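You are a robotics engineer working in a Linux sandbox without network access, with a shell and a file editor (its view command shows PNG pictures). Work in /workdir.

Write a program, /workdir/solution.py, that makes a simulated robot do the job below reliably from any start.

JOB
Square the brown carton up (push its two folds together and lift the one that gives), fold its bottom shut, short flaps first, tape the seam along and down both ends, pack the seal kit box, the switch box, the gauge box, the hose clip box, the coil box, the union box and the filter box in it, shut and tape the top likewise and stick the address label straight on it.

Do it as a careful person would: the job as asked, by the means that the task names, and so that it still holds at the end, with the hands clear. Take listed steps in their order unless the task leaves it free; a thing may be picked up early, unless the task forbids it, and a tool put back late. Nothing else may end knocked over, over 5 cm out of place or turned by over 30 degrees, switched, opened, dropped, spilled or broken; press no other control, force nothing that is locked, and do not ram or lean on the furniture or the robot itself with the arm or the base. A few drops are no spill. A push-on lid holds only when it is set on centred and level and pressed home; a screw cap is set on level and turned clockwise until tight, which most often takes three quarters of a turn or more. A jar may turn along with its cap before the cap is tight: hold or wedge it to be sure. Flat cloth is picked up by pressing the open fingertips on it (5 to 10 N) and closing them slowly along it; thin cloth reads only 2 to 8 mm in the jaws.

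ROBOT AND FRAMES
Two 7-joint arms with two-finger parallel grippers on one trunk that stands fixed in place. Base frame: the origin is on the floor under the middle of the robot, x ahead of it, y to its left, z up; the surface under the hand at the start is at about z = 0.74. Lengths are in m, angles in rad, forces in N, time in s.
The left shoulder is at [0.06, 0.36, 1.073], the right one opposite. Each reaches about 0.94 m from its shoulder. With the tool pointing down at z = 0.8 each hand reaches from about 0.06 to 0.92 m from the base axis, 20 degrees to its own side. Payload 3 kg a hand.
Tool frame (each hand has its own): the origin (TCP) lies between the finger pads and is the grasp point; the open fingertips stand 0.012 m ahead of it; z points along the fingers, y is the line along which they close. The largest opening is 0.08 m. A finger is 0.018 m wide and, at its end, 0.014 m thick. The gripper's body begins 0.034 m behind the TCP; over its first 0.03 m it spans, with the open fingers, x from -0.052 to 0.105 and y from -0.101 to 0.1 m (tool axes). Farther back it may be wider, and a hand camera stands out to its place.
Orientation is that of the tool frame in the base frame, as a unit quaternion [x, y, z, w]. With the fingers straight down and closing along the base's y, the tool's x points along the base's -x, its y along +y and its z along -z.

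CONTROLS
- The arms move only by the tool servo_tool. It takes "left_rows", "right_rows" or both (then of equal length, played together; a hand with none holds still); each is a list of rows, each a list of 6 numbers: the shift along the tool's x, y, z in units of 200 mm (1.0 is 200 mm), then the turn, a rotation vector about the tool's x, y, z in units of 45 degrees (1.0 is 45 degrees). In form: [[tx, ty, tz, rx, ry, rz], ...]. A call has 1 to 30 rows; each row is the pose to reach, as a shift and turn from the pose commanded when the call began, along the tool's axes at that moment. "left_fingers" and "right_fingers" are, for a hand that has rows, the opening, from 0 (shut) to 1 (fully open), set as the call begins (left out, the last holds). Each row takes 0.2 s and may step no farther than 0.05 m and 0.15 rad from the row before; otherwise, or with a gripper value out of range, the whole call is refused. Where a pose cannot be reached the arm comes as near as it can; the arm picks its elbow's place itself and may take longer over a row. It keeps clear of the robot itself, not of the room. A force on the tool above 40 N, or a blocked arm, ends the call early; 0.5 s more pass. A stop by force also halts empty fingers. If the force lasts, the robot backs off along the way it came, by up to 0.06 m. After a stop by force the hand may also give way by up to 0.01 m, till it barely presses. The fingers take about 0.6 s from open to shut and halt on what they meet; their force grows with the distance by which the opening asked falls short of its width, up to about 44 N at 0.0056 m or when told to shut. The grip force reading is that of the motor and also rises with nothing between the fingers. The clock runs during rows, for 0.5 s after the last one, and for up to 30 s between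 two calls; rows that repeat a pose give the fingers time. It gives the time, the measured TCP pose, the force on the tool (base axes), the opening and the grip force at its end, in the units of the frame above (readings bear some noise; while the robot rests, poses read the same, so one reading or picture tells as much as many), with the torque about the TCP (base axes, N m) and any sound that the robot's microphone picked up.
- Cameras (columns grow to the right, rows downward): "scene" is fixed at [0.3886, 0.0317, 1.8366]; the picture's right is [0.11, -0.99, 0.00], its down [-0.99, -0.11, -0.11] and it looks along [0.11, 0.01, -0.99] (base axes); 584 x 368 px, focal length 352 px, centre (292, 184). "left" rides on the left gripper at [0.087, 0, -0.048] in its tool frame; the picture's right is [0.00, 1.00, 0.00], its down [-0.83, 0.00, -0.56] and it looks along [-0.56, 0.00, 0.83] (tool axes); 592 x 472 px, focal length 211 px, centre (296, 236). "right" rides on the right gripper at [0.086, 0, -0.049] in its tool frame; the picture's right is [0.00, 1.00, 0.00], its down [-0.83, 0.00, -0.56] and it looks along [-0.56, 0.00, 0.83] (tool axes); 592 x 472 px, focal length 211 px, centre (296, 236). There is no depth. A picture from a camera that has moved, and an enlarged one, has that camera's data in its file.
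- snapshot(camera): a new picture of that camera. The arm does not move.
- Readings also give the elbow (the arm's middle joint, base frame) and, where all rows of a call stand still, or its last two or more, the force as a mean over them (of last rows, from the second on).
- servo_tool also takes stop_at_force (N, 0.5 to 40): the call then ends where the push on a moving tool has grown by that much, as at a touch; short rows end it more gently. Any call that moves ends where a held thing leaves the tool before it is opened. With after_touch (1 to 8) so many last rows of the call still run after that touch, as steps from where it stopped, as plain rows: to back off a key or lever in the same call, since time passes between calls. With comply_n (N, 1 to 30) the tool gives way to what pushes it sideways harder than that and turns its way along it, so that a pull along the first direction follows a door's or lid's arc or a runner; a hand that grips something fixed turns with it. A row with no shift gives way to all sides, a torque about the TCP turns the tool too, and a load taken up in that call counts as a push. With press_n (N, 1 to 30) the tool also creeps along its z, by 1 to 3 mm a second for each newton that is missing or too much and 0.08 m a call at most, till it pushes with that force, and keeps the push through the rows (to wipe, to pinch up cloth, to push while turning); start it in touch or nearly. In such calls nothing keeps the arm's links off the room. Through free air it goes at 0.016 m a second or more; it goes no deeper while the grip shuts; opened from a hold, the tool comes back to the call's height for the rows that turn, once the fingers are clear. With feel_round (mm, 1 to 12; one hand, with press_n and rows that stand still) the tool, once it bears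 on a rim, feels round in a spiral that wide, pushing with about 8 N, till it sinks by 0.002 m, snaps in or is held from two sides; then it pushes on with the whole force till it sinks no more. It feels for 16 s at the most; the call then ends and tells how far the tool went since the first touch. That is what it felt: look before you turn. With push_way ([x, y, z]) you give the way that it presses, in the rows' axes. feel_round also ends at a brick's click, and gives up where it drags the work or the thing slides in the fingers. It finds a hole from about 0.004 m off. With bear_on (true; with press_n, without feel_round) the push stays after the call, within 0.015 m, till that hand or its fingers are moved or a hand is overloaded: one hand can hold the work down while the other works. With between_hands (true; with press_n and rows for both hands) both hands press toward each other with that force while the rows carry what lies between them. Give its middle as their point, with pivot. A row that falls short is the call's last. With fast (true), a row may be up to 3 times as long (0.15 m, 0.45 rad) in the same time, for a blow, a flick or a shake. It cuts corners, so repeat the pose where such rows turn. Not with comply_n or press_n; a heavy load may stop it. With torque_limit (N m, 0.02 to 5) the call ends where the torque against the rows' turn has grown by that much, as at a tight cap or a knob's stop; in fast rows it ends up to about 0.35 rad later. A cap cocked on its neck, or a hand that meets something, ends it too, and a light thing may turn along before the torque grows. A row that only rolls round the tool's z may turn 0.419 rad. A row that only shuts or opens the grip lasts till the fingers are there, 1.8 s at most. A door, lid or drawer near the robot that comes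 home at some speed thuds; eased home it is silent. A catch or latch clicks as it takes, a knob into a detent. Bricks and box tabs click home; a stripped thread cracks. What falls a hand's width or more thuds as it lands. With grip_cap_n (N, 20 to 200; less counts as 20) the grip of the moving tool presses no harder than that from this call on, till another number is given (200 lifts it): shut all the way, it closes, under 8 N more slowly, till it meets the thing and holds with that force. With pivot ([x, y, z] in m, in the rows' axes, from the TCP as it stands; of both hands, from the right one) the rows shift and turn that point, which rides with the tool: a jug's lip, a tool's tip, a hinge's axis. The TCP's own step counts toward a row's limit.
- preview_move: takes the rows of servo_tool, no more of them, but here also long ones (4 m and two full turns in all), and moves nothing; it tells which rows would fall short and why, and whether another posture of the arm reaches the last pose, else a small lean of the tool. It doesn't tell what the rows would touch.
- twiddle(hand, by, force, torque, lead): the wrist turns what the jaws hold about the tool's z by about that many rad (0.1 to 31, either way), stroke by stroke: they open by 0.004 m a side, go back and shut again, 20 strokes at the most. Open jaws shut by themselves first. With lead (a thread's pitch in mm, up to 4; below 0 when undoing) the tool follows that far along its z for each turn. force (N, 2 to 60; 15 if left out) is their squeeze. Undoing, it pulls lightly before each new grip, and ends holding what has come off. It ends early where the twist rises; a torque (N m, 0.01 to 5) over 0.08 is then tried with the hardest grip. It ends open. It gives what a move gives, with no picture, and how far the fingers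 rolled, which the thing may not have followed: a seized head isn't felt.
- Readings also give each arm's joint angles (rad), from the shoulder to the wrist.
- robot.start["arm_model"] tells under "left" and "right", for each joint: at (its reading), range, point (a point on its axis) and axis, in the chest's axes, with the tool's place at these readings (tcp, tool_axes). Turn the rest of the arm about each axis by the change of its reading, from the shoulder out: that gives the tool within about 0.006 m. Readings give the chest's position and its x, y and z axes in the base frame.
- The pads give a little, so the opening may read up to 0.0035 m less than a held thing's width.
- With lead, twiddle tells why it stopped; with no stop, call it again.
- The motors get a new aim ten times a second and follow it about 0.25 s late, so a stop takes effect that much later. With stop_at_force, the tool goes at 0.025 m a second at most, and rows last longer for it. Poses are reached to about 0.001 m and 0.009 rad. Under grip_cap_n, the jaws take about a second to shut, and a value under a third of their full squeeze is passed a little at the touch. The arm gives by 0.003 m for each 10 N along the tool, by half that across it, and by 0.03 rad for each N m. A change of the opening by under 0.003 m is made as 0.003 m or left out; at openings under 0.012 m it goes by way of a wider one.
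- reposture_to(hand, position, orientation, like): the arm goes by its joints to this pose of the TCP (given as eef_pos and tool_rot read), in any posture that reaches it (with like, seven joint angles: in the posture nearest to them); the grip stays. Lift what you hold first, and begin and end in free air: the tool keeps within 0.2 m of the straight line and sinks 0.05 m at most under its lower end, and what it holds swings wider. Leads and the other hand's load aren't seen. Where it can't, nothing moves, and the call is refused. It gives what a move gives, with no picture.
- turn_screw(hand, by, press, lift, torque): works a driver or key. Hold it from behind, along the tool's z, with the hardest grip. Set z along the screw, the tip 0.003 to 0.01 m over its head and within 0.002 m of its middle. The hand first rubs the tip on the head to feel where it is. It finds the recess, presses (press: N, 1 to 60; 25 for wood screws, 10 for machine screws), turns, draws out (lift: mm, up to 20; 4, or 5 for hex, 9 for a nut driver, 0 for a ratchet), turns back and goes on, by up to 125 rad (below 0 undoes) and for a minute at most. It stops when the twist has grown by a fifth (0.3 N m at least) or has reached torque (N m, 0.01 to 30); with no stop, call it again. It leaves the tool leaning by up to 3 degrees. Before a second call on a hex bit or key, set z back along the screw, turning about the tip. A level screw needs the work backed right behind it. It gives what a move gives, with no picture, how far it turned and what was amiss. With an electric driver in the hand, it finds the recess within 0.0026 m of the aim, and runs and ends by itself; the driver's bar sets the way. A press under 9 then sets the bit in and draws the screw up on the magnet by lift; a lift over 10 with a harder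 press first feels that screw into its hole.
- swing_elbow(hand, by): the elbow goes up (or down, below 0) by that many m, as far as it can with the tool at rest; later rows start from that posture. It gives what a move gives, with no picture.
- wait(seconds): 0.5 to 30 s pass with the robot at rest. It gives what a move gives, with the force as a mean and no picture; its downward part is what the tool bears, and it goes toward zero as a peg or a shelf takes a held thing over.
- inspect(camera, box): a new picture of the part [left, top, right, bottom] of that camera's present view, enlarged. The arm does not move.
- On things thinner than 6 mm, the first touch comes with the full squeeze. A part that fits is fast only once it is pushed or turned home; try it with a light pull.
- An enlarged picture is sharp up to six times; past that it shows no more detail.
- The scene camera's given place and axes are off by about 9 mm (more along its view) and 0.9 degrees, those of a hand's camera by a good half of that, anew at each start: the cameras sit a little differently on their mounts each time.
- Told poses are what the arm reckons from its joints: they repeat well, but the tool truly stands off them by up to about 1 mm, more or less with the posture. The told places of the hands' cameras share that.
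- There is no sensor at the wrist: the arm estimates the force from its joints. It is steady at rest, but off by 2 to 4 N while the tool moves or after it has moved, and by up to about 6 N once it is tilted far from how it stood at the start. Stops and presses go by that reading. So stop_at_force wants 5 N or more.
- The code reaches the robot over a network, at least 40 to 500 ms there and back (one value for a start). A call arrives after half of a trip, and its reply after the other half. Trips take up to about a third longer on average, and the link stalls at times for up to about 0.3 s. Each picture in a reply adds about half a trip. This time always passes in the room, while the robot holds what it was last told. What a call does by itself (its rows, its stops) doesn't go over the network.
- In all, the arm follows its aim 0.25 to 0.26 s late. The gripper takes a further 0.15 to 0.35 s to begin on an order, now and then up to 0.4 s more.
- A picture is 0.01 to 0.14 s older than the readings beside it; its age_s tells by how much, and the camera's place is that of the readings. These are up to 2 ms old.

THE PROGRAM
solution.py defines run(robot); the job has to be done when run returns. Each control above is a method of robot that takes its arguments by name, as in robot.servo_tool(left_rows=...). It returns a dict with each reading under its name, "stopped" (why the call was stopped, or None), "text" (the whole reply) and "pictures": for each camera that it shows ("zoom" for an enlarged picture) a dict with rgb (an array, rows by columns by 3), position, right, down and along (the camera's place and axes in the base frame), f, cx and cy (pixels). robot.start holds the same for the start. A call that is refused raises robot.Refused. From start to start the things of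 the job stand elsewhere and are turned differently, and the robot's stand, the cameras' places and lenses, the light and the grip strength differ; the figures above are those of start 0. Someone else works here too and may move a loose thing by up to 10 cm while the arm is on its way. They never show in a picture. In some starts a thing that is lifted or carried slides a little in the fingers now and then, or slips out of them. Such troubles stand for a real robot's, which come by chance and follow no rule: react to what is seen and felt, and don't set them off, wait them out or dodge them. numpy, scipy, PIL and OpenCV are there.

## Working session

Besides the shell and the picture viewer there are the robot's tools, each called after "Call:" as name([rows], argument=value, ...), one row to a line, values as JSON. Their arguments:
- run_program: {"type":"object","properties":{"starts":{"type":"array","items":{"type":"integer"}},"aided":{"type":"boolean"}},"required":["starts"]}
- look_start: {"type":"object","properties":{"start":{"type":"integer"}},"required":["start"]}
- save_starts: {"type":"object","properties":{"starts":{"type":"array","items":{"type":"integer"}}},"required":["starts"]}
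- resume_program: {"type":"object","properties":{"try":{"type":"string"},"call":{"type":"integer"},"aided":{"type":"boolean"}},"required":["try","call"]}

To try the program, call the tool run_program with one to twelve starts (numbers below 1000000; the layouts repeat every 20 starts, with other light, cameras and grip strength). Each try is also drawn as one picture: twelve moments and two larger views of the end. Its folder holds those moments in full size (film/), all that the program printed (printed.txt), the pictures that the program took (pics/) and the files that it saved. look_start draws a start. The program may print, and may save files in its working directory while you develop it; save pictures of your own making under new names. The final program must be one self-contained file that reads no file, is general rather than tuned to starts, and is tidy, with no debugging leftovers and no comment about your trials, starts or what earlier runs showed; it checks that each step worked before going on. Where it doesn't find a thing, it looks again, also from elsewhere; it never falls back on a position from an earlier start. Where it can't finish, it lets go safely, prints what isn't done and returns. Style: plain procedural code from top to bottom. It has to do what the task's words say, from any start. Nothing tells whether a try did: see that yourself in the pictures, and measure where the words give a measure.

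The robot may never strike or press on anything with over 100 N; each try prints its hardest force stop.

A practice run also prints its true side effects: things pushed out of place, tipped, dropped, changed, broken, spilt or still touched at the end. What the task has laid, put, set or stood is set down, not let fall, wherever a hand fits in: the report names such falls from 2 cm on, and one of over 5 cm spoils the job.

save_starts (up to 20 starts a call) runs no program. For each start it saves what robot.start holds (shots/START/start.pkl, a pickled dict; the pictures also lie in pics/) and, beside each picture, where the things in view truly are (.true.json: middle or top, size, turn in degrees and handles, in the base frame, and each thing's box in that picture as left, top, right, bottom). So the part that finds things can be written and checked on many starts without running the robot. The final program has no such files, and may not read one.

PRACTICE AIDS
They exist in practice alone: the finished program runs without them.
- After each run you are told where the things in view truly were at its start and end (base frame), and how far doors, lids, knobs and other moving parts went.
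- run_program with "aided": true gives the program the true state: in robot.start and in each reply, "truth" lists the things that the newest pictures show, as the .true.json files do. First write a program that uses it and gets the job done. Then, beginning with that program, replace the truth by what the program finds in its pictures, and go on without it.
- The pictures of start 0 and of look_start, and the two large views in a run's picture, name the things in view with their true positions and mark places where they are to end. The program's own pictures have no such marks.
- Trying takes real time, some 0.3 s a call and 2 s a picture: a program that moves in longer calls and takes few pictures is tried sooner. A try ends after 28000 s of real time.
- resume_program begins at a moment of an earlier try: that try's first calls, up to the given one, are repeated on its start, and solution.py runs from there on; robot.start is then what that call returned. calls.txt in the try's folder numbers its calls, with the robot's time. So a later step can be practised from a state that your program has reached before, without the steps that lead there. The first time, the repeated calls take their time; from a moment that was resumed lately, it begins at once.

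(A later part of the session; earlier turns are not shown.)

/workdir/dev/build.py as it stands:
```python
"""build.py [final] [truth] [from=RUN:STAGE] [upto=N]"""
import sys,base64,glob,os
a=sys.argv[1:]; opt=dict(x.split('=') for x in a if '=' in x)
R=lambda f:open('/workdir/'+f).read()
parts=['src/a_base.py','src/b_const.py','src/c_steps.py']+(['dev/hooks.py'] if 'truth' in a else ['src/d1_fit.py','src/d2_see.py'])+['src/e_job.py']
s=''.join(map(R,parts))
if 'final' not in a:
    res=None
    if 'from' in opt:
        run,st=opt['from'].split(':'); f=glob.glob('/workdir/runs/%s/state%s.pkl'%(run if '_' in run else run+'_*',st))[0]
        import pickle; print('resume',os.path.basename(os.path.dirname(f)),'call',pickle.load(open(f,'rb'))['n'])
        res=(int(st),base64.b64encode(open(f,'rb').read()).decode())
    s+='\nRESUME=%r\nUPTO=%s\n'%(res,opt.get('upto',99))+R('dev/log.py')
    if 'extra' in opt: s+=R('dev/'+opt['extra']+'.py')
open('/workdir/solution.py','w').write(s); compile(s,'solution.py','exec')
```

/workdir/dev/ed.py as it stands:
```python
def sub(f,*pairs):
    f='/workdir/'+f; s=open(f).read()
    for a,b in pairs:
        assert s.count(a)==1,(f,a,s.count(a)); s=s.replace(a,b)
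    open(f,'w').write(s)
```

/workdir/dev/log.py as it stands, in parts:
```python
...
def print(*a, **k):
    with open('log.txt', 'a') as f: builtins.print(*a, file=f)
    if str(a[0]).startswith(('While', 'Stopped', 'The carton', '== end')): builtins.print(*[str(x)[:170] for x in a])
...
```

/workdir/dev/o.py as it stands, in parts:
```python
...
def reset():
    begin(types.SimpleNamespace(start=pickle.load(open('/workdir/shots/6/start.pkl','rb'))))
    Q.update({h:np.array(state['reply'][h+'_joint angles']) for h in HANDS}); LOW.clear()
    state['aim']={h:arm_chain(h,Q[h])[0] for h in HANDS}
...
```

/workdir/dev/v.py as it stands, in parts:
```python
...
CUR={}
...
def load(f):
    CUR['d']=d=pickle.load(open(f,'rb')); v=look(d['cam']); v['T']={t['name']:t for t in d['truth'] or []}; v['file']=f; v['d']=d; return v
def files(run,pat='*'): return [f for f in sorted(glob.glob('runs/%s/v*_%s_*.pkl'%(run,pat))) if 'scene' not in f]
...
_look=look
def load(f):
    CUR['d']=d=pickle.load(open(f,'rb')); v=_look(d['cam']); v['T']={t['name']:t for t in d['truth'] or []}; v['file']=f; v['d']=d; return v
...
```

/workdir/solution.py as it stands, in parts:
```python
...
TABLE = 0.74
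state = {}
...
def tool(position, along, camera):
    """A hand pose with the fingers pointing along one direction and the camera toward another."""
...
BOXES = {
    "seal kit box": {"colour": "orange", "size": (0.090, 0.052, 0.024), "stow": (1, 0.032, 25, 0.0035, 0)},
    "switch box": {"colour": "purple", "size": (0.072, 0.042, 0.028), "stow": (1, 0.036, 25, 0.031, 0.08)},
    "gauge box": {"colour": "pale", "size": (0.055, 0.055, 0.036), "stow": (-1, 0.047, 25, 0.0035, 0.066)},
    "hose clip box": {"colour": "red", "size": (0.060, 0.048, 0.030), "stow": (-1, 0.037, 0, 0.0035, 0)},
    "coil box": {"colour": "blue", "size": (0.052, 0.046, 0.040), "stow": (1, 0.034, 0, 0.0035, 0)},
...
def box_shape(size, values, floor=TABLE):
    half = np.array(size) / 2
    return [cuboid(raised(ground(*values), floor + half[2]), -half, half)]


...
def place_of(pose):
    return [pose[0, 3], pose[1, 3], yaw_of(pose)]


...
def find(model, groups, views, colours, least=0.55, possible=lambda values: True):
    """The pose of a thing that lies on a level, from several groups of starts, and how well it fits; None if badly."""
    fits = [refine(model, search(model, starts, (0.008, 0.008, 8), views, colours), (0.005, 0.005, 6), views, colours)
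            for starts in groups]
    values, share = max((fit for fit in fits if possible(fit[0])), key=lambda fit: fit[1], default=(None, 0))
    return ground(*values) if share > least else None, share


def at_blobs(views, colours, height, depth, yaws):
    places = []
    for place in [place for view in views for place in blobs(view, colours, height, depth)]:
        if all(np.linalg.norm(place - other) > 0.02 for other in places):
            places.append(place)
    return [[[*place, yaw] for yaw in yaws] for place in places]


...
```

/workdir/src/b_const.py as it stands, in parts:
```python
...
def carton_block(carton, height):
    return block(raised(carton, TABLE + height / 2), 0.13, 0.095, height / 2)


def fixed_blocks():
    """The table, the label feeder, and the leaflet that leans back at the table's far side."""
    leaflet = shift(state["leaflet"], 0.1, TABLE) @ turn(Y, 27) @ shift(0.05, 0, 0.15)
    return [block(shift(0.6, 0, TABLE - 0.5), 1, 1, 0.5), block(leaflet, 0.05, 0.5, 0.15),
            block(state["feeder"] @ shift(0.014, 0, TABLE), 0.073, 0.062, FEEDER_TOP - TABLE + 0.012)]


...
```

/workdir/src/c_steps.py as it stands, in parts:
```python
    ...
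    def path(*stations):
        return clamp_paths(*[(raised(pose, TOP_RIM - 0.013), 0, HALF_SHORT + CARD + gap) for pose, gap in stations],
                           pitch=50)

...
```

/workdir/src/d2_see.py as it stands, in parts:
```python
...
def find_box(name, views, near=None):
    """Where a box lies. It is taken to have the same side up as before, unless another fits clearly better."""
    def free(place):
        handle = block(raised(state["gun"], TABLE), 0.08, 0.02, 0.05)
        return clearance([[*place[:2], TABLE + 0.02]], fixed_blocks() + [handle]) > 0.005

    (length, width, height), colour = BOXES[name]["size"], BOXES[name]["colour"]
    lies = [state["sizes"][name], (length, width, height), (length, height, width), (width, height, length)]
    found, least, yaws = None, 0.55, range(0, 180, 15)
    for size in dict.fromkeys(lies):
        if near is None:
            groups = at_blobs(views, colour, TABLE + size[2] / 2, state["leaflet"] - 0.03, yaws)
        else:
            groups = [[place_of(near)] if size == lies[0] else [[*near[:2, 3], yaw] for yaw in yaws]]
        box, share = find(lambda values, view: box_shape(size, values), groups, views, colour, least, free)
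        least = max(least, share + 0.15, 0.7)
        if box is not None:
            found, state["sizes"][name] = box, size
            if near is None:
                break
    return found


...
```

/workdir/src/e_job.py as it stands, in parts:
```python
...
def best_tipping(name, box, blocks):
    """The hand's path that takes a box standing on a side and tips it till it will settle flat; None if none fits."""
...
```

View /tmp/a.png

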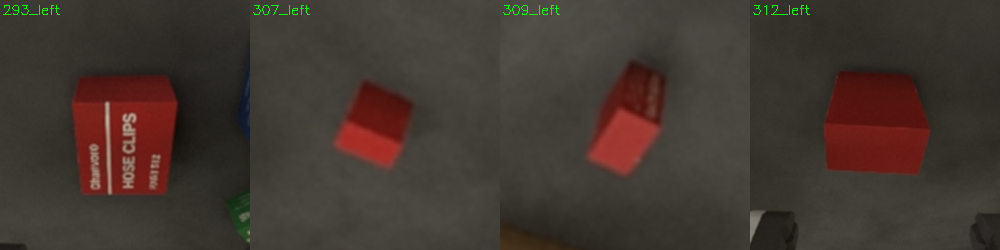

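```bash
cd /workdir && cat dev/v.py | head -60; sed -n 1,200p src/d1_fit.py
```

```text
"""offline harness: exec the sources, feed logged pictures"""
import pickle,types,time,sys,json,glob,os
os.chdir('/workdir')
for f in ('a_base','b_const','c_steps','d1_fit','d2_see','e_job'):
    if os.path.exists('src/%s.py'%f): exec(compile(open('src/%s.py'%f).read(),f,'exec'))
np.set_printoptions(precision=4,suppress=True,linewidth=190)
def reset():
    begin(types.SimpleNamespace(start=pickle.load(open('/workdir/shots/6/start.pkl','rb'))))
    state.update(greys={},mounts={h:np.eye(4) for h in HANDS},edge=0.25,side=0.6)
reset()
CUR={}
def call(control,**a):
    d=CUR['d']; return {'pictures':{d['cam']:{**d,'rgb':cv2.imdecode(d['png'],1)[...,::-1]}}}
def pose_of(h): return CUR['d']['hands'][h] if CUR else np.eye(4)
def opening(h): return CUR['d']['gaps'][h]
def load(f):
    CUR['d']=d=pickle.load(open(f,'rb')); v=look(d['cam']); v['T']={t['name']:t for t in d['truth'] or []}; v['file']=f; v['d']=d; return v
def files(run,pat='*'): return [f for f in sorted(glob.glob('runs/%s/v*_%s_*.pkl'%(run,pat))) if 'scene' not in f]
def draw(view,parts=None,colours=None,reach=3,sc=2,im=None):
    if im is None:
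        im=np.clip(view['rgb'][...,::-1]*62*(0.6+0.4*view['free'][...,None]),0,255).astype(np.uint8)
        im=cv2.resize(im,None,fx=sc,fy=sc,interpolation=cv2.INTER_CUBIC)
        cv2.putText(im,'/'.join(view['file'].split('/')[-2:])[:-4],(3,13),0,0.45,(0,255,255),1)
    if parts is not None:
        w,n=outline(view,parts)
        P=lambda p:tuple(int(x) for x in np.round((p+0.5)*sc-0.5))
        for p in project(view,w@np.vstack(parts)): cv2.circle(im,P(p),1,(0,0,255),-1)
        if colours:
            for p in match_edges(view,parts,colours,reach)[2]: cv2.circle(im,P(p),1,(0,255,0),-1)
    return im
def show(ims,cols=2,sc=1,out='/tmp/m.png'):
    w=max(i.shape[1] for i in ims);h=max(i.shape[0] for i in ims)
    W=np.zeros((h*((len(ims)+cols-1)//cols),w*cols,3),np.uint8)
    for k,i in enumerate(ims): W[(k//cols)*h:(k//cols)*h+i.shape[0],(k%cols)*w:(k%cols)*w+i.shape[1]]=i
    cv2.imwrite(out,cv2.resize(W,None,fx=sc,fy=sc,interpolation=cv2.INTER_AREA))
sys.path.insert(0,'/workdir/dev')
from layouts import things as layout_things
def replay(run):
    """make look() consume the logged pictures of a run in order"""
    global look,travel,views_round
    reset(); Q=files(run); seen=[]
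    def lk(hand):
        f=Q.pop(0); v=load(f); assert v['hand']==hand,(f,hand); seen.append(v); return v
    def vr(hand,point,yaws,height):
        out=[]
        while Q and 'viewsround' in Q[0] and hand in Q[0] and len(out)<len(yaws): out.append(lk(hand))
        return out
    look=lk; travel=lambda *a,**k:None; views_round=vr
    return seen
_look=look
def load(f):
    CUR['d']=d=pickle.load(open(f,'rb')); v=_look(d['cam']); v['T']={t['name']:t for t in d['truth'] or []}; v['file']=f; v['d']=d; return v
def calibrated(run):
    """calibrate from a run's logged views; returns the mounts"""
    reset(); F=[f for f in files(run) if any(t in f for t in ('survey','calib','overview','viewsround'))]
    F=[f for f in F if int(os.path.basename(f)[1:4])<=22]
    V=[load(f) for f in F]
    def mount(v): return shift(*v[:3])@turn(X,v[3])@turn(Y,v[4])@turn(Z,v[5])
    flat=lambda v,w=None:carton_shape('lying',[*v[:3],FLAT_RACK,0,0,0,0])
    def model(v,w):


# ---------------------------------------------------------------- pictures

# Hue, its spread and the least saturation, once the table's grey has been made neutral.
COLOURS = {"card": (30, 6, 0.27), "tape": (29, 7, 0.57), "orange": (21, 6, 0.55), "purple": (267, 22, 0.2),
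           "red": (0, 12, 0.4), "blue": (220, 16, 0.38), "green": (125, 35, 0.22), "yellow": (49, 9, 0.5)}


def project(view, points):
    local = carry(view["back"], points)
    return view["f"] * local[..., :2] / np.maximum(local[..., 2:], 0.02) + view["centre"]


def on_level(view, pixel, height):
    """The point at a given height that a pixel shows."""
    camera = np.linalg.inv(view["back"])
    ray = camera[:3, :3] @ np.r_[(pixel - view["centre"]) / view["f"], 1]
    return camera[:3, 3] + ray * (height - camera[2, 3]) / min(ray[2], -0.01)


def sample(image, pixels):
    """The picture's values at an array of pixels, and 0 outside it."""
    pixels = np.atleast_3d(pixels).astype(np.float32)
    return cv2.remap(image, pixels, None, cv2.INTER_LINEAR, borderValue=0)


def silhouette(view, parts):
    """A mask of what convex parts, each given by its corners, cover in a picture."""
    mask = np.zeros(view["rgb"].shape[:2], np.uint8)
    for part in parts:
        corners = np.clip(16 * project(view, part), -1e6, 1e6).astype(np.int32)
        cv2.fillConvexPoly(mask, cv2.convexHull(corners), 1, cv2.LINE_8, 4)
    return mask


def table_grey(rgb):
    pixels = rgb[120:280, 100:500].reshape(-1, 3)
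    grey = pixels[pixels.min(axis=1) > 0.7 * pixels.max(axis=1)]
    return np.median(grey[grey.sum(axis=1) <= np.percentile(grey.sum(axis=1), 60)], axis=0)


def look(hand):
    """A picture from a hand's camera, with its colours balanced and the hand itself masked out."""
    picture = call("snapshot", camera=hand)["pictures"][hand]
    rgb = cv2.GaussianBlur(picture["rgb"].astype(np.float32), (0, 0), 0.7)
    if hand not in state["greys"]:
        state["greys"][hand] = table_grey(rgb)
    camera = tool(picture["position"], picture["along"], picture["right"]) @ state["mounts"][hand]
    view = {"hand": hand, "back": np.linalg.inv(camera), "f": picture["f"], "maps": {},
            "centre": np.array([picture["cx"], picture["cy"]]) - 0.5, "rgb": rgb / state["greys"][hand]}
    view["hsv"] = cv2.cvtColor(view["rgb"], cv2.COLOR_RGB2HSV)
    fingers = [[[x, side * (opening(hand) / 2 + y), z] for x in (-0.016, 0.017)
                for y, z in ((-0.006, 0.018), (0.021, 0.018), (-0.004, -0.04), (0.05, -0.04))] for side in (1, -1)]
    view["free"] = 1.0 - silhouette(view, carry(pose_of(hand), fingers)).astype(np.float32)
    view["free"][int(picture["cy"] + 0.6 * picture["f"]):] = 0
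    return view


def likeness(view, colours):
    """For each pixel, from 1 (has one of these colours) to -1 (has none); 0 where the hand hides it."""
    if colours not in view["maps"]:
        hue, saturation, value = cv2.split(view["hsv"])
        margins = []
        for colour in colours.split():
            if colour in COLOURS:
                middle, spread, least = COLOURS[colour]
                margins.append(np.minimum(3 - 3 * np.abs(wrap(hue - middle)) / spread, 20 * (saturation - least)))
            elif colour == "pale":
                around = cv2.medianBlur(np.clip(100 * value, 25, 125).astype(np.uint8), 151) / 100
                margins.append(np.minimum(20 * (0.2 - saturation), 5 * value / around - 6))
            else:
                bright = {"white": 4 * (value - 1.5), "dark": 5 * (1.5 - value), "grey": 1}[colour]
                margins.append(np.minimum(20 * (0.2 - saturation), bright))
        view["maps"][colours] = (np.clip(np.max(margins, axis=0), -1, 1) * view["free"]).astype(np.float32)
    return view["maps"][colours]


def blobs(view, colours, height, depth):
    """The middles of the larger patches of a colour, taken to lie at a height over the table's front part."""
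    region = cuboid(np.eye(4), (state["edge"] - 0.03, -0.85, height), (depth, state["side"] + 0.03, height))
    mask = (likeness(view, colours) > 0) * silhouette(view, [region])
    _, _, stats, middles = cv2.connectedComponentsWithStats(cv2.morphologyEx(mask, cv2.MORPH_CLOSE, np.ones((3, 3))))
    found = []
    for index in np.argsort(-stats[:, 4]):
        point = on_level(view, middles[index], height)
        span = stats[index, 2:4].max() * carry(view["back"], point)[2] / view["f"]
        if index and stats[index, 4] > 25 and 0.015 < span < 0.22:
            found.append(point[:2])
    return found[:8]


# ---------------------------------------------------------------- fitting shapes to pictures
# A model turns a list of values, and the view it is wanted for, into convex parts.

def overlap(model, values, views, colours):
    total = 0.0
    for view in views:
        mask = silhouette(view, model(values, view))
        total += cv2.mean(likeness(view, colours), mask)[0] * cv2.countNonZero(mask)
    return total


def search(model, starts, strides, views, colours):
    """From the best of some starting values, step toward those whose outline covers most of the colour."""
    best, values = max(((overlap(model, start, views, colours), np.array(start, float)) for start in starts),
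                       key=lambda pair: pair[0])
    moves = [sign * row for row in np.diag(strides) if row.any() for sign in (1, -1)]
    for scale in (1, 0.5, 0.25, 0.12):
        for _ in range(12):
            before = best
            for step in moves:
                score = overlap(model, values + scale * step, views, colours)
                if score > best:
                    best, values = score, values + scale * step
            if best == before:
                break
    return values


def outline(view, parts):
    """Places along the outline of the parts: weights on their corners, and outward directions in the picture."""
    corners = [project(view, part).astype(np.float32) for part in parts]
    first = np.cumsum([0] + [len(part) for part in parts])
    hulls = [cv2.convexHull(points, returnPoints=False)[:, 0] for points in corners]
    pixels, weights, normals = np.vstack(corners), [], []
    for offset, hull in zip(first, hulls):
        for start, end in zip(offset + hull, offset + np.roll(hull, -1)):
            side = pixels[end] - pixels[start]
            count = int(min(np.linalg.norm(side) / 3, 60))
            row = np.zeros((count, len(pixels)))
            row[:, end] = (np.arange(count) + 0.5) / max(count, 1)
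            row[:, start] = 1 - row[:, end]
            weights.append(row)
            normals += [unit([side[1], -side[0]])] * count if count else []
    weights, normals = np.vstack(weights), np.reshape(normals, (-1, 2))
    places, keep = project(view, weights @ np.vstack(parts)), np.ones(len(weights), bool)
    for points, hull in zip(corners, hulls):
        sides = np.roll(points[hull], -1, axis=0) - points[hull]
        for beyond in (0.2, 3):
            offsets = (places + beyond * normals)[:, None] - points[hull]
            keep &= (sides[:, 0] * offsets[..., 1] - sides[:, 1] * offsets[..., 0] <= 0).any(axis=1)
    return weights[keep], normals[keep]


def match_edges(view, parts, colours, reach):
    """For the places on an outline, the nearest sharp edge where the colour ends; and how many could be seen."""
    weights, normals = outline(view, parts)
    if not len(weights):
        return weights, normals, normals, 0
    offsets = np.arange(-reach - 3, reach + 3.1, 0.5)
    places = project(view, weights @ np.vstack(parts))
    rays = places[:, None] + offsets[:, None] * normals[:, None]
    rgb, like = sample(view["rgb"], rays), sample(likeness(view, colours), rays)
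    slope = np.linalg.norm(rgb[:, 2:] - rgb[:, :-2], axis=2)
    left, here, right = slope[:, 4:-6], slope[:, 5:-5], slope[:, 6:-4]
    fitting = (like[:, :-12] + like[:, 2:-10] > 0.3) & (like[:, 12:] < -0.3) & (here >= left) & (here > right)
    strength = np.where(fitting, here / (1 + (offsets[6:-6] / reach) ** 2), 0)
    rows, best = np.arange(len(weights)), strength.argmax(axis=1)
    left, here, right = left[rows, best], here[rows, best], right[rows, best]
    distance = offsets[6:-6][best] + 0.25 * (right - left) / np.maximum(2 * here - left - right, 1e-6)
    seen = sample(view["free"], rays).min(axis=1) > 0.9
    found = seen & (strength[rows, best] > 0.04)
    return weights[found], normals[found], (places + distance[:, None] * normals)[found], seen.sum()


def edge_misses(view, parts, weights, normals, edges):
    return ((project(view, weights @ np.vstack(parts)) - edges) * normals).sum(axis=1)


def edge_share(views, parts, colours):
    """The share of the outline that lies on an edge of the colour."""
    hits, seen = 0, 0
    for view in views:
        *match, count = match_edges(view, parts, colours, 2)
        hits, seen = hits + (np.abs(edge_misses(view, parts, *match)) < 1.4).sum(), seen + count
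    return hits / max(seen, 20)


def refine(model, values, spreads, views, colours, reaches=(4, 2)):
    """Fit the values to the edges in the pictures; each value is expected within about its spread."""
    def misses(change):
        return np.concatenate([0.5 * change] + [edge_misses(view, model(values + spreads * change, view), *match[:3])
                                                for view, match in zip(views, matches)])

    values, spreads, change = np.array(values, float), np.array(spreads, float), np.zeros(len(values))
    for reach in reaches:
        matches = [match_edges(view, model(values + spreads * change, view), colours, reach) for view in views]
        change = least_squares(misses, change, loss="soft_l1", f_scale=0.4, max_nfev=15).x
    values = values + spreads * change
    return values, edge_share(views, model(values, views[0]), colours)


# ---------------------------------------------------------------- the shapes of the things

def cuboid(pose, low, high):
    return carry(pose, [[x, y, z] for x in (low[0], high[0]) for y in (low[1], high[1]) for z in (low[2], high[2])])


def disc(pose, middle, radius, heights):
```

```bash
cd /workdir && sed -n '/^def find(/,/^def find_box/p' src/d2_see.py; ls dev/*.py | tr '\n' ' '; python3 - <<'E'
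import json,glob,os
c=[l.split() for l in open('runs/113_start72/calls.txt')]
print([(l[0],l[3][:4]) for l in c if 262<int(l[0])<296])
E
```

```text
def find(model, groups, views, colours, least=0.55, possible=lambda values: True):
    """The pose of a thing that lies on a level, from several groups of starts, and how well it fits; None if badly."""
    fits = [refine(model, search(model, starts, (0.008, 0.008, 8), views, colours), (0.005, 0.005, 6), views, colours)
            for starts in groups]
    values, share = max((fit for fit in fits if possible(fit[0])), key=lambda fit: fit[1], default=(None, 0))
    return ground(*values) if share > least else None, share


def at_blobs(views, colours, height, depth, yaws):
    places = []
    for place in [place for view in views for place in blobs(view, colours, height, depth)]:
        if all(np.linalg.norm(place - other) > 0.02 for other in places):
            places.append(place)
    return [[[*place, yaw] for yaw in yaws] for place in places]


def find_box(name, views, near=None):
[('263', 'snap'), ('264', 'snap'), ('265', 'repo'), ('266', 'snap'), ('267', 'repo'), ('268', 'snap'), ('269', 'repo'), ('270', 'serv'), ('271', 'snap'), ('272', 'serv'), ('273', 'serv'), ('274', 'serv'), ('275', 'serv'), ('276', 'snap'), ('277', 'serv'), ('278', 'serv'), ('279', 'serv'), ('280', 'serv'), ('281', 'serv'), ('282', 'snap'), ('283', 'snap'), ('284', 'repo'), ('285', 'serv'), ('286', 'snap'), ('287', 'serv'), ('288', 'serv'), ('289', 'serv'), ('290', 'serv'), ('291', 'serv'), ('292', 'snap'), ('293', 'serv'), ('294', 'serv'), ('295', 'serv')]
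```

```bash
cd /workdir && python3 dev/build.py upto=7 && sed -n 40,100p dev/log.py | cut -c1-200
```

```text
    def g(*a, **k):
        old = DEV.get('tag'); DEV['tag'] = name.replace('_', '')
        try:
            r = f(*a, **k)
            if after: after(r, *a)
            return r
        finally: DEV['tag'] = old
    globals()[name] = g
def _truth(name):
    return next((t for t in state['reply'].get('truth') or [] if t['name'] == name), None)
def _err(pose, name, period=90):
    t = DEV['T'].get(name)
    if t is None: return ''
    c = t['handles'][0] if 'gun' in name else t['centre']
    return 'err %s %.1f' % (np.round(1000 * (pose[:2, 3] - c[:2]), 1), wrap(yaw_of(pose) - t['yaw'], period))
def _carton_note(r, *a):
    print('    carton', r, np.array(place_of(state['carton'])), 'rack %.1f' % state['rack'], np.round(state['flaps']), 'share %.2f' % DEV['share'], _err(state['carton'], 'brown carton'))
_fit_carton = fit_carton
def fit_carton(lie, places, views):
    r = _fit_carton(lie, places, views); DEV['share'] = max(r[1], DEV['share'] if DEV.get('share_n') == DEV['n'] else 0); DEV['share_n'] = DEV['n']
    if len(places) > 1: print('      wide search', lie, '%.2f' % r[1])
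    return r
_follow = follow_carton
def follow_carton(views):
    r = _follow(views); d = apart(r, state['carton'])
    if d[0] > 0.004 or d[1] > 0.03: print('      follow', DEV['n'], 'moved %.1f mm %.1f deg' % (1000 * d[0], np.degrees(d[1])))
    return r
_tagged('see_carton', _carton_note)
_tagged('confirm_box', lambda r, n: print('    ', n, np.array(place_of(r)), _err(r, n)))
_tagged('confirm_gun', lambda r: print('     gun', np.array(place_of(state['gun'])), _err(state['gun'], 'blue tape gun', 360)))
_tagged('confirm_label', lambda r: print('     label', np.array(place_of(state['label'])), _err(state['label'], 'address label')))
_tagged('see_label_on_carton', lambda r: print('     label on carton', r, np.array(place_of(np.linalg.inv(state['carton']) @ state['label']))))
_tagged('see_gun_tilt', lambda r: abs(state['gun tilt']) > 2.5 and print('     gun tilt %.1f' % state['gun tilt']))
_tagged('take_gun', lambda r: print('     grip', state['reply']['right_grasp_force'], 'left q', state['reply']['left_joint angles']))
_tagged('see_tape', lambda r, rim: print('     tape', r))
_tagged('locate_inside', lambda r, n: print('     stray at', r, 'truly', n in DEV['T'] and (carry(np.linalg.inv(state['carton']), DEV['T'][n]['centre']), DEV['T'][n]['tilt'])))
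_tagged('see_inside', lambda r, n: r or print('     not inside', n))
_tagged('choose_spot', lambda r: print('    table', state['edge'], state['side'], state['leaflet'], 'spot', state['spot']))
for _n in ('calibrate', 'see_boxes', 'see_gun', 'see_label', 'confirm_carton'): _tagged(_n)

_move1 = move
def move(paths, **k):
    try: return _move1(paths, **k)
    except Failed as e:
        if 'short' in str(e): print('      call', DEV['n'], 'ASTRAY', *[(h, pose_of(h)[:3, 3], paths[h][-1][:3, 3], state['reply'][h + '_joint angles']) for h in paths])
        raise

def _wrap_stage(i, name, fn):
    def stage():
        if i < DEV.get('from', 0): return
        if i > DEV.get('upto', 99): raise SystemExit
        DEV['stage'] = i; DEV['tag'] = 'stage'
        print('== stage %d %s: call %d t=%.0f' % (i, name, DEV['n'], state['reply']['t']))
        pickle.dump(dict(n=DEV['n'], state={k: v for k, v in state.items() if k not in ('robot', 'reply')}), open('state%d.pkl' % i, 'wb'))
        fn()
    return name, stage
STAGES[:] = [_wrap_stage(i, *s) for i, s in enumerate(STAGES)]
_begin = begin
def begin(robot):
    if RESUME:
        saved = pickle.loads(base64.b64decode(RESUME[1]))
```

Call:
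run_program(starts=[72], aided=true)

```text
start 72: the program ran to its end; ended at 672 s after 329 calls; force stops 0; side effects: none; picture: runs/114_start72/film.png
truly, at the start (base frame, m): brown carton middle [0.673, -0.098, 0.742], turned -83.0 degrees; seal kit box middle [0.482, 0.258, 0.752], turned -90.0 degrees; brown carton inside top [0.629, -0.103, 0.828], turned -83.0 degrees; switch box middle [0.578, 0.32, 0.754], turned -121.0 degrees; gauge box middle [0.542, 0.139, 0.758], turned -127.0 degrees; hose clip box middle [0.675, 0.122, 0.755], turned 163.0 degrees; coil box middle [0.675, 0.215, 0.76], turned 165.0 degrees; union box middle [0.771, 0.207, 0.753], turned 114.0 degrees; filter box middle [0.673, 0.292, 0.759], turned 1.0 degrees; address label middle [0.909, -0.308, 0.815], turned -98.0 degrees; brown carton front bottom flap middle [0.58, -0.109, 0.742], turned to 0.0 degrees (shut 90.0, open 0.0); brown carton left bottom flap middle [0.579, -0.074, 0.749], turned to 0.0 degrees (shut 90.0, open 0.0); brown carton back bottom flap middle [0.6, -0.278, 0.752], turned to 0.0 degrees (shut 90.0, open 0.0); brown carton left wall middle [0.669, -0.063, 0.749], turned to 2.0 degrees (shut 90.0, open 0.0); brown carton right bottom flap middle [0.608, -0.312, 0.745], turned to -0.0 degrees (shut 90.0, open 0.0); brown carton back wall middle [0.693, -0.267, 0.752], turned to 178.0 degrees (shut 90.0, open 0.0)
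truly, at the end (base frame, m): brown carton middle [0.576, -0.1, 0.792], turned -26.0 degrees; seal kit box middle [0.474, -0.109, 0.759], turned 64.0 degrees; switch box middle [0.471, -0.103, 0.785], turned 64.0 degrees; gauge box middle [0.438, -0.189, 0.765], turned 164.0 degrees; hose clip box middle [0.521, -0.209, 0.759], turned 64.0 degrees; coil box middle [0.549, -0.151, 0.764], turned 65.0 degrees; union box middle [0.549, -0.145, 0.797], turned -116.0 degrees; filter box middle [0.522, -0.208, 0.793], turned 154.0 degrees; address label middle [0.909, -0.308, 0.815], turned -98.0 degrees; brown carton back top flap middle [0.501, -0.257, 0.886], turned to 0.7 degrees (shut 90.0, open 0.0); brown carton front top flap middle [0.576, -0.1, 0.886], turned to -0.0 degrees (shut 90.0, open 0.0); brown carton left top flap middle [0.429, -0.126, 0.882], turned to 0.1 degrees (shut 90.0, open 0.0); brown carton right top flap middle [0.648, -0.232, 0.882], turned to 0.0 degrees (shut 90.0, open 0.0); brown carton back wall middle [0.501, -0.257, 0.793], turned to 90.6 degrees (shut 90.0, open 0.0); brown carton left wall middle [0.429, -0.126, 0.792], turned to 89.4 degrees (shut 90.0, open 0.0); brown carton right wall middle [0.648, -0.232, 0.792], turned to 89.4 degrees (shut 90.0, open 0.0)
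truly, parts that move: brown carton front bottom flap turns from 90 (shut) to 0 (open) degrees: 0 at the start, -0.2 to 90.3 on the way, 90.1 at the end; brown carton left bottom flap turns from 90 (shut) to 0 (open) degrees: 0 at the start, 0 to 149.7 on the way, 89.8 at the end; brown carton back bottom flap turns from 90 (shut) to 0 (open) degrees: 0 at the start, 0 to 90.3 on the way, 89.9 at the end; brown carton left wall turns from 90 (shut) to 0 (open) degrees: 2 at the start, 2 to 90.7 on the way, 89.4 at the end; brown carton right bottom flap turns from 90 (shut) to 0 (open) degrees: -0 at the start, -0 to 146.1 on the way, 89.8 at the end; brown carton back wall turns from 90 (shut) to 0 (open) degrees: 178 at the start, 45 to 178 on the way, 90.6 at the end; brown carton right wall turns from 90 (shut) to 0 (open) degrees: 2 at the start, 2 to 135 on the way, 89.4 at the end; brown carton left top flap turns from 90 (shut) to 0 (open) degrees: 0 at the start, 0 to 0.1 on the way, 0.1 at the end
While trying to pack the filter box: stopped in row 14 (left hand): the held thing left the tool; the commanded pose is now the measured one.
== end: call 329 t=672
```

```bash
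cd /workdir && cp dev/final_112.py solution.py && cat > dev/pic.py <<'E'
"""load plain pics of an unaided run"""
exec(open('/workdir/dev/v.py').read())
def use_state(f): state.update(pickle.load(open(f,'rb'))['state'])
def plain(f,gap=0.08):
    d=json.load(open(f+'.json')); cam=f.split('_')[-1]
    c=tool(d['position'],d['along'],d['right']); m=tool([0.087,0,-0.048],[-0.56,0,0.83],[0,1,0]); h=c@np.linalg.inv(m)
    CUR['d']=dict(d,cam=cam,png=np.fromfile(f+'.png',np.uint8),hands={cam:h},gaps={cam:gap})
    v=_look(cam); v['file']=f+'.png'; return v
E
cat > /tmp/t.py <<'E'
exec(open('/workdir/dev/pic.py').read())
use_state('runs/114_start72/state7.pkl')
P='runs/113_start72/pics/'
far=[plain(P+'307_left'),plain(P+'309_left')]; close=[plain(P+'312_left',0.066)]
name='hose clip box'; L,W,H=BOXES[name]['size']; yaws=range(0,180,15); near=None; ims=[]
for size in ((L,W,H),(L,H,W),(W,H,L)):
    g=at_blobs(far,'red',TABLE+size[2]/2,state['leaflet']-0.03,yaws)
    b,s=find(lambda v,w:box_shape(size,v),g,far,'red',0); print('far',size,np.array(place_of(b)),s)
    near=b if near is None else near
for size in ((L,W,H),(L,H,W),(W,H,L)):
    g=[[place_of(near)]] if size==(L,W,H) else [[[*near[:2,3],y] for y in yaws]]
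    b,s=find(lambda v,w:box_shape(size,v),g,close,'red',0); print('close',size,np.array(place_of(b)),s)
    b2,s=find(lambda v,w:box_shape(size,v),[[place_of(b)]],close+far,'red',0); print('   all',np.array(place_of(b2)),s)
E
python3 /tmp/t.py
```

```text
far (0.06, 0.048, 0.03) [  0.6447   0.066  151.3936] 0.6545454545454545
far (0.06, 0.03, 0.048) [ 0.6304  0.0672 63.757 ] 0.7592592592592593
far (0.048, 0.03, 0.06) [ 0.6316  0.0727 61.1884] 1.0
close (0.06, 0.048, 0.03) [  0.6452   0.0652 149.1478] 0.5686274509803921
   all [  0.6453   0.0653 149.5424] 0.5822784810126582
close (0.06, 0.03, 0.048) [ 0.6407  0.0684 42.1314] 0.2962962962962963
   all [ 0.6398  0.0687 40.341 ] 0.26380368098159507
close (0.048, 0.03, 0.06) [ 0.6318  0.073  58.3671] 0.6548672566371682
   all [ 0.6318  0.073  58.6403] 0.7664670658682635
```

```bash
cd /workdir && nproc && cat > dev/lies.py <<'E'
exec(open('/workdir/dev/pic.py').read())
from multiprocessing import Pool
cv2.setNumThreads(1)
def one(run):
    out=[]
    sf=sorted(glob.glob('runs/%s/state*.pkl'%run))
    sf=[f for f in sf if 'state0' not in f]
    if not sf: return out
    reset(); use_state(sf[0])
    F=files(run); num=lambda f:int(os.path.basename(f)[1:4])
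    S=[f for f in F if 'seeboxes' in f]; pairs=[]; 
    for f in S:
        if pairs and num(f)-num(pairs[-1][-1])<=3: pairs[-1].append(f)
        else: pairs.append([f])
    for p in pairs:
        if len(p)<2: continue
        V=[load(f) for f in p[:2]]; T={**V[0]['T'],**V[1]['T']}
        for name in BOXES:
            if name not in T or T[name]['centre'][1]<-0.08 and T[name]['centre'][0]<0.68: continue
            L,W,H=BOXES[name]['size']; col=BOXES[name]['colour']; r=[]
            for size in ((L,W,H),(L,H,W),(W,H,L)):
                g=at_blobs(V,col,TABLE+size[2]/2,state['leaflet']-0.03,range(0,180,15))
                b,s=find(lambda v,w:box_shape(size,v),g,V,col,0)
                r.append((s,9 if b is None else np.linalg.norm(b[:2,3]-T[name]['centre'][:2])))
            out.append((run,num(p[0]),name,T[name]['tilt'],T[name]['centre'][2],r))
    return out
if __name__=='__main__':
    runs=[os.path.basename(d) for n in (105,106,107,108,109,110,111,114) for d in glob.glob('runs/%d_*'%n)]
    with Pool(os.cpu_count()) as p: R=sum(p.map(one,runs,1),[])
    pickle.dump(R,open('/tmp/lies.pkl','wb')); print(len(runs),len(R))
E
time OMP_NUM_THREADS=1 python3 dev/lies.py
```

```text
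2
29 488
real	1m12.735s
user	2m19.740s
sys	0m0.345s
```

```bash
cd /workdir && python3 - <<'E'
import pickle,numpy as np
R=pickle.load(open('/tmp/lies.pkl','rb'))
flat=[r for r in R if r[3]<10 or r[3]>170]; other=[r for r in R if not(r[3]<10 or r[3]>170)]
s=np.array([[x[0] for x in r[5]] for r in flat])
print(len(flat),np.percentile(s[:,0],[0,1,5,10,25,50]).round(2))
print('flat boxes where another lie is near or better')
for r in flat:
    a=[x[0] for x in r[5]]
    if max(a[1:])>a[0]+0.03 or a[0]<0.75: print(r[:5],np.round(a,2),np.round([1000*x[1] for x in r[5]]))
print('not flat')
for r in other: print(r[:5],np.round([x[0] for x in r[5]],2),np.round([1000*x[1] for x in r[5]]))
E
```

```text
488 [0.   0.   0.56 0.69 0.8  0.88]
flat boxes where another lie is near or better
('105_start23', 229, 'coil box', 0, 0.76) [0.81 0.86 0.84] [1. 2. 3.]
('105_start34', 27, 'gauge box', 0, 0.758) [0.67 0.61 0.61] [1. 9. 9.]
('105_start34', 27, 'filter box', 0, 0.759) [0.9  0.97 0.97] [1. 2. 2.]
('105_start34', 239, 'seal kit box', 0, 0.759) [0 0 0] [9000 9000 9000]
('105_start34', 239, 'switch box', 0, 0.785) [0 0 0] [9000 9000 9000]
('105_start34', 239, 'gauge box', 0, 0.758) [0.62 0.38 0.38] [2. 6. 6.]
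('105_start34', 239, 'filter box', 0, 0.759) [0.9  0.95 0.95] [1. 2. 2.]
('105_start39', 25, 'gauge box', 0, 0.758) [0.66 0.54 0.54] [1. 3. 3.]
('105_start39', 38, 'gauge box', 0, 0.758) [0.61 0.49 0.49] [1. 1. 1.]
('105_start39', 51, 'gauge box', 0, 0.758) [0.62 0.52 0.52] [2. 3. 3.]
('105_start21', 25, 'switch box', 0, 0.754) [0.64 0.44 0.34] [ 2.  8. 14.]
('105_start21', 25, 'union box', 0, 0.753) [0.72 0.45 0.33] [2. 5. 6.]
('105_start21', 38, 'switch box', 0, 0.754) [0.71 0.46 0.25] [ 2.  9. 13.]
('105_start24', 25, 'gauge box', 0, 0.758) [0.55 0.46 0.46] [2. 3. 3.]
('105_start24', 25, 'filter box', 0, 0.759) [0.75 0.88 0.88] [2. 2. 2.]
('106_start39', 25, 'gauge box', 0, 0.758) [0.69 0.51 0.51] [1. 3. 3.]
('106_start39', 39, 'switch box', 0, 0.754) [0.74 0.45 0.52] [ 1.  2. 21.]
('106_start39', 39, 'gauge box', 0, 0.758) [0.73 0.48 0.48] [1. 4. 4.]
('106_start39', 52, 'gauge box', 0, 0.758) [0.68 0.54 0.54] [651.   3.   3.]
('106_start39', 70, 'gauge box', 0, 0.758) [0.64 0.51 0.51] [1. 4. 4.]
('106_start39', 83, 'gauge box', 0, 0.758) [0.6  0.52 0.52] [653.   3.   3.]
('106_start39', 101, 'gauge box', 0, 0.758) [0.6  0.56 0.56] [1. 3. 3.]
('106_start30', 25, 'gauge box', 0, 0.758) [0.59 0.54 0.54] [2. 2. 2.]
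('106_start30', 38, 'gauge box', 0, 0.758) [0.57 0.55 0.55] [1. 1. 1.]
('106_start30', 228, 'gauge box', 0, 0.758) [0.42 0.46 0.46] [  1. 439. 439.]
('106_start31', 39, 'switch box', 0, 0.754) [0.71 0.49 0.25] [ 2.  5. 12.]
('106_start31', 39, 'gauge box', 0, 0.758) [0.71 0.35 0.35] [2. 5. 5.]
('106_start31', 39, 'filter box', 0, 0.759) [0.95 0.98 0.98] [2. 2. 2.]
('106_start31', 52, 'switch box', 0, 0.754) [0.72 0.47 0.24] [ 2.  5. 12.]
('106_start31', 52, 'gauge box', 0, 0.758) [0.54 0.28 0.28] [2. 4. 4.]
('106_start31', 65, 'switch box', 0, 0.754) [0.72 0.51 0.19] [1. 5. 7.]
('106_start31', 65, 'gauge box', 0, 0.758) [0.66 0.32 0.32] [2. 4. 4.]
('106_start20', 25, 'gauge box', 0, 0.758) [0.7  0.63 0.63] [1. 4. 4.]
('106_start20', 238, 'gauge box', 0, 0.758) [0.67 0.52 0.52] [289.   1.   1.]
('106_start38', 314, 'gauge box', 0, 0.758) [0.6  0.61 0.61] [ 1. 10. 10.]
('106_start25', 38, 'switch box', 0, 0.754) [0.74 0.46 0.34] [ 3.  3. 17.]
('106_start27', 25, 'union box', 0, 0.753) [0.72 0.54 0.44] [ 0.  3. 13.]
('106_start27', 283, 'seal kit box', 0, 0.759) [0 0 0] [9000 9000 9000]
('106_start27', 283, 'switch box', 0, 0.785) [0 0 0] [9000 9000 9000]
('106_start27', 301, 'seal kit box', 0, 0.759) [0 0 0] [9000 9000 9000]
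('106_start27', 301, 'switch box', 0, 0.785) [0 0 0] [9000 9000 9000]
('106_start27', 325, 'seal kit box', 0, 0.759) [0 0 0] [9000 9000 9000]
('106_start27', 325, 'switch box', 0, 0.785) [0 0 0] [9000 9000 9000]
('106_start27', 325, 'union box', 0, 0.753) [0.73 0.63 0.46] [ 1.  3. 14.]
('106_start27', 349, 'seal kit box', 0, 0.759) [0 0 0] [9000 9000 9000]
('106_start27', 349, 'switch box', 0, 0.785) [0 0 0] [9000 9000 9000]
('106_start27', 383, 'seal kit box', 0, 0.759) [0 0 0] [9000 9000 9000]
('106_start27', 383, 'switch box', 0, 0.785) [0 0 0] [9000 9000 9000]
('106_start27', 401, 'seal kit box', 0, 0.759) [0 0 0] [9000 9000 9000]
('106_start27', 401, 'switch box', 0, 0.785) [0 0 0] [9000 9000 9000]
('106_start27', 401, 'coil box', 0, 0.76) [0.73 0.75 0.53] [2. 5. 5.]
('106_start27', 417, 'seal kit box', 0, 0.759) [0 0 0] [9000 9000 9000]
('106_start27', 417, 'switch box', 0, 0.785) [0 0 0] [9000 9000 9000]
('106_start27', 442, 'seal kit box', 0, 0.759) [0 0 0] [9000 9000 9000]
('106_start27', 442, 'switch box', 0, 0.785) [0 0 0] [9000 9000 9000]
('106_start27', 442, 'union box', 0, 0.753) [0.72 0.61 0.44] [ 0.  3. 13.]
('106_start27', 467, 'seal kit box', 0, 0.759) [0 0 0] [9000 9000 9000]
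('106_start27', 467, 'switch box', 0, 0.785) [0 0 0] [9000 9000 9000]
('106_start22', 23, 'gauge box', 0, 0.758) [0.67 0.44 0.44] [1. 5. 5.]
('106_start22', 23, 'filter box', 0, 0.759) [0.93 0.97 0.97] [1. 1. 1.]
('106_start22', 36, 'gauge box', 0, 0.758) [0.67 0.5  0.5 ] [1. 6. 6.]
('106_start22', 228, 'gauge box', 0, 0.758) [0.74 0.56 0.56] [1. 7. 7.]
('106_start22', 268, 'gauge box', 0, 0.758) [0.7  0.54 0.54] [1. 8. 8.]
('106_start22', 268, 'filter box', 0, 0.759) [0.95 0.98 0.98] [1. 1. 1.]
('108_start20', 223, 'gauge box', 0, 0.758) [0.66 0.54 0.54] [1. 3. 3.]
('108_start20', 299, 'gauge box', 0, 0.758) [0.7  0.51 0.51] [490.   9.   9.]
('108_start20', 409, 'filter box', 0, 0.759) [0.96 1.   1.  ] [1. 0. 0.]
('109_start36', 25, 'switch box', 0, 0.754) [0.69 0.4  0.24] [2. 7. 2.]
('109_start36', 25, 'union box', 0, 0.753) [0.74 0.45 0.46] [1. 3. 8.]
('109_start36', 313, 'seal kit box', 0, 0.759) [0.14 0.08 0.02] [231. 192. 170.]
('109_start36', 313, 'switch box', 0, 0.785) [0 0 0] [9000 9000 9000]
('109_start58', 25, 'gauge box', 0, 0.758) [0.66 0.44 0.44] [  1. 470. 470.]
('109_start26', 25, 'switch box', 0, 0.754) [0.72 0.47 0.36] [ 0.  4. 16.]
('109_start33', 25, 'switch box', 0, 0.754) [0.72 0.37 0.3 ] [ 2.  2. 13.]
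('109_start33', 25, 'coil box', 0, 0.76) [0.67 0.73 0.65] [1. 1. 1.]
('109_start33', 40, 'switch box', 0, 0.754) [0.73 0.28 0.32] [ 2.  2. 13.]
('109_start33', 55, 'coil box', 0, 0.76) [0.74 0.82 0.67] [1. 1. 1.]
('109_start35', 25, 'switch box', 0, 0.754) [0.68 0.47 0.6 ] [ 2.  2. 15.]
('109_start35', 243, 'gauge box', 0, 0.758) [0.69 0.42 0.42] [2. 3. 3.]
('109_start59', 25, 'gauge box', 0, 0.758) [0.71 0.35 0.35] [1. 1. 1.]
('109_start59', 25, 'coil box', 0, 0.76) [0.7  0.66 0.73] [1. 1. 2.]
('109_start59', 40, 'gauge box', 0, 0.758) [0.68 0.39 0.39] [  1. 443. 443.]
('109_start59', 40, 'coil box', 0, 0.76) [0.7  0.7  0.61] [1. 1. 2.]
('109_start59', 55, 'gauge box', 0, 0.758) [0.69 0.37 0.37] [  1. 394. 394.]
('109_start59', 55, 'coil box', 0, 0.76) [0.71 0.6  0.69] [1. 0. 2.]
('114_start72', 23, 'switch box', 0, 0.754) [0.66 0.49 0.3 ] [1. 3. 7.]
not flat
```

```bash
cd /workdir && python3 - <<'E'
exec(open('dev/ed.py').read())
sub('src/d2_see.py',
('''        least = max(least, share + 0.15, 0.7)
        if box is not None:
            found, state["sizes"][name] = box, size
            if near is None:
                break
''','''        least = max(least, share + 0.17 * (size == lies[0]), 0.7)
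        if box is not None:
            found, state["sizes"][name] = box, size
        if least > 1:
            break
'''))
E
cat > /tmp/t.py <<'E'
exec(open('/workdir/dev/pic.py').read())
use_state('runs/114_start72/state7.pkl')
P='runs/113_start72/pics/'
far=[plain(P+'307_left'),plain(P+'309_left')]; close=[plain(P+'312_left',0.066)]
name='hose clip box'
b=find_box(name,far); print(state['sizes'][name],np.array(place_of(b)))
b=find_box(name,close,b); print(state['sizes'][name],b is not None and np.array(place_of(b)))
print(find(lambda v,w:box_shape(state['sizes'][name],v),[[place_of(b)]],close,'red',0)[1])
print('tipping', best_tipping(name,b,fixed_blocks()+[carton_block(state['carton'],0.19)]) is not None)
# logged boxes that truly stood on a side
hits={}
for f in glob.glob('runs/*/v*_seeboxes_*.pkl')+glob.glob('runs/*/v*_confirmbox_*.pkl'):
    d=pickle.load(open(f,'rb'))
    for t in d['truth'] or []:
        if t['name'] in BOXES and 8<t['tilt']<172: hits.setdefault((f.split('/')[1],t['name'],t['tilt'],round(t['centre'][2],3)),[]).append(os.path.basename(f)[:13])
for k,v in sorted(hits.items()): print(k,sorted(v)[:5])
E
python3 /tmp/t.py
```

```text
(0.048, 0.03, 0.06) [ 0.6316  0.0727 61.1884]
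(0.048, 0.03, 0.06) [ 0.6318  0.073  58.1094]
0.6696428571428571
tipping False
('098_start18', 'gauge box', 90, 0.767) ['v239_seeboxes', 'v241_seeboxes', 'v244_confirmb', 'v252_seeboxes', 'v254_seeboxes']
('104_start18', 'coil box', 90, 0.763) ['v251_seeboxes', 'v253_seeboxes', 'v256_confirmb', 'v264_seeboxes', 'v266_seeboxes']
('104_start18', 'switch box', 90, 0.761) ['v264_seeboxes', 'v266_seeboxes', 'v269_confirmb', 'v283_confirmb']
('106_start27', 'gauge box', 90, 0.771) ['v263_confirmb', 'v283_seeboxes', 'v285_seeboxes', 'v288_confirmb', 'v301_seeboxes']
```

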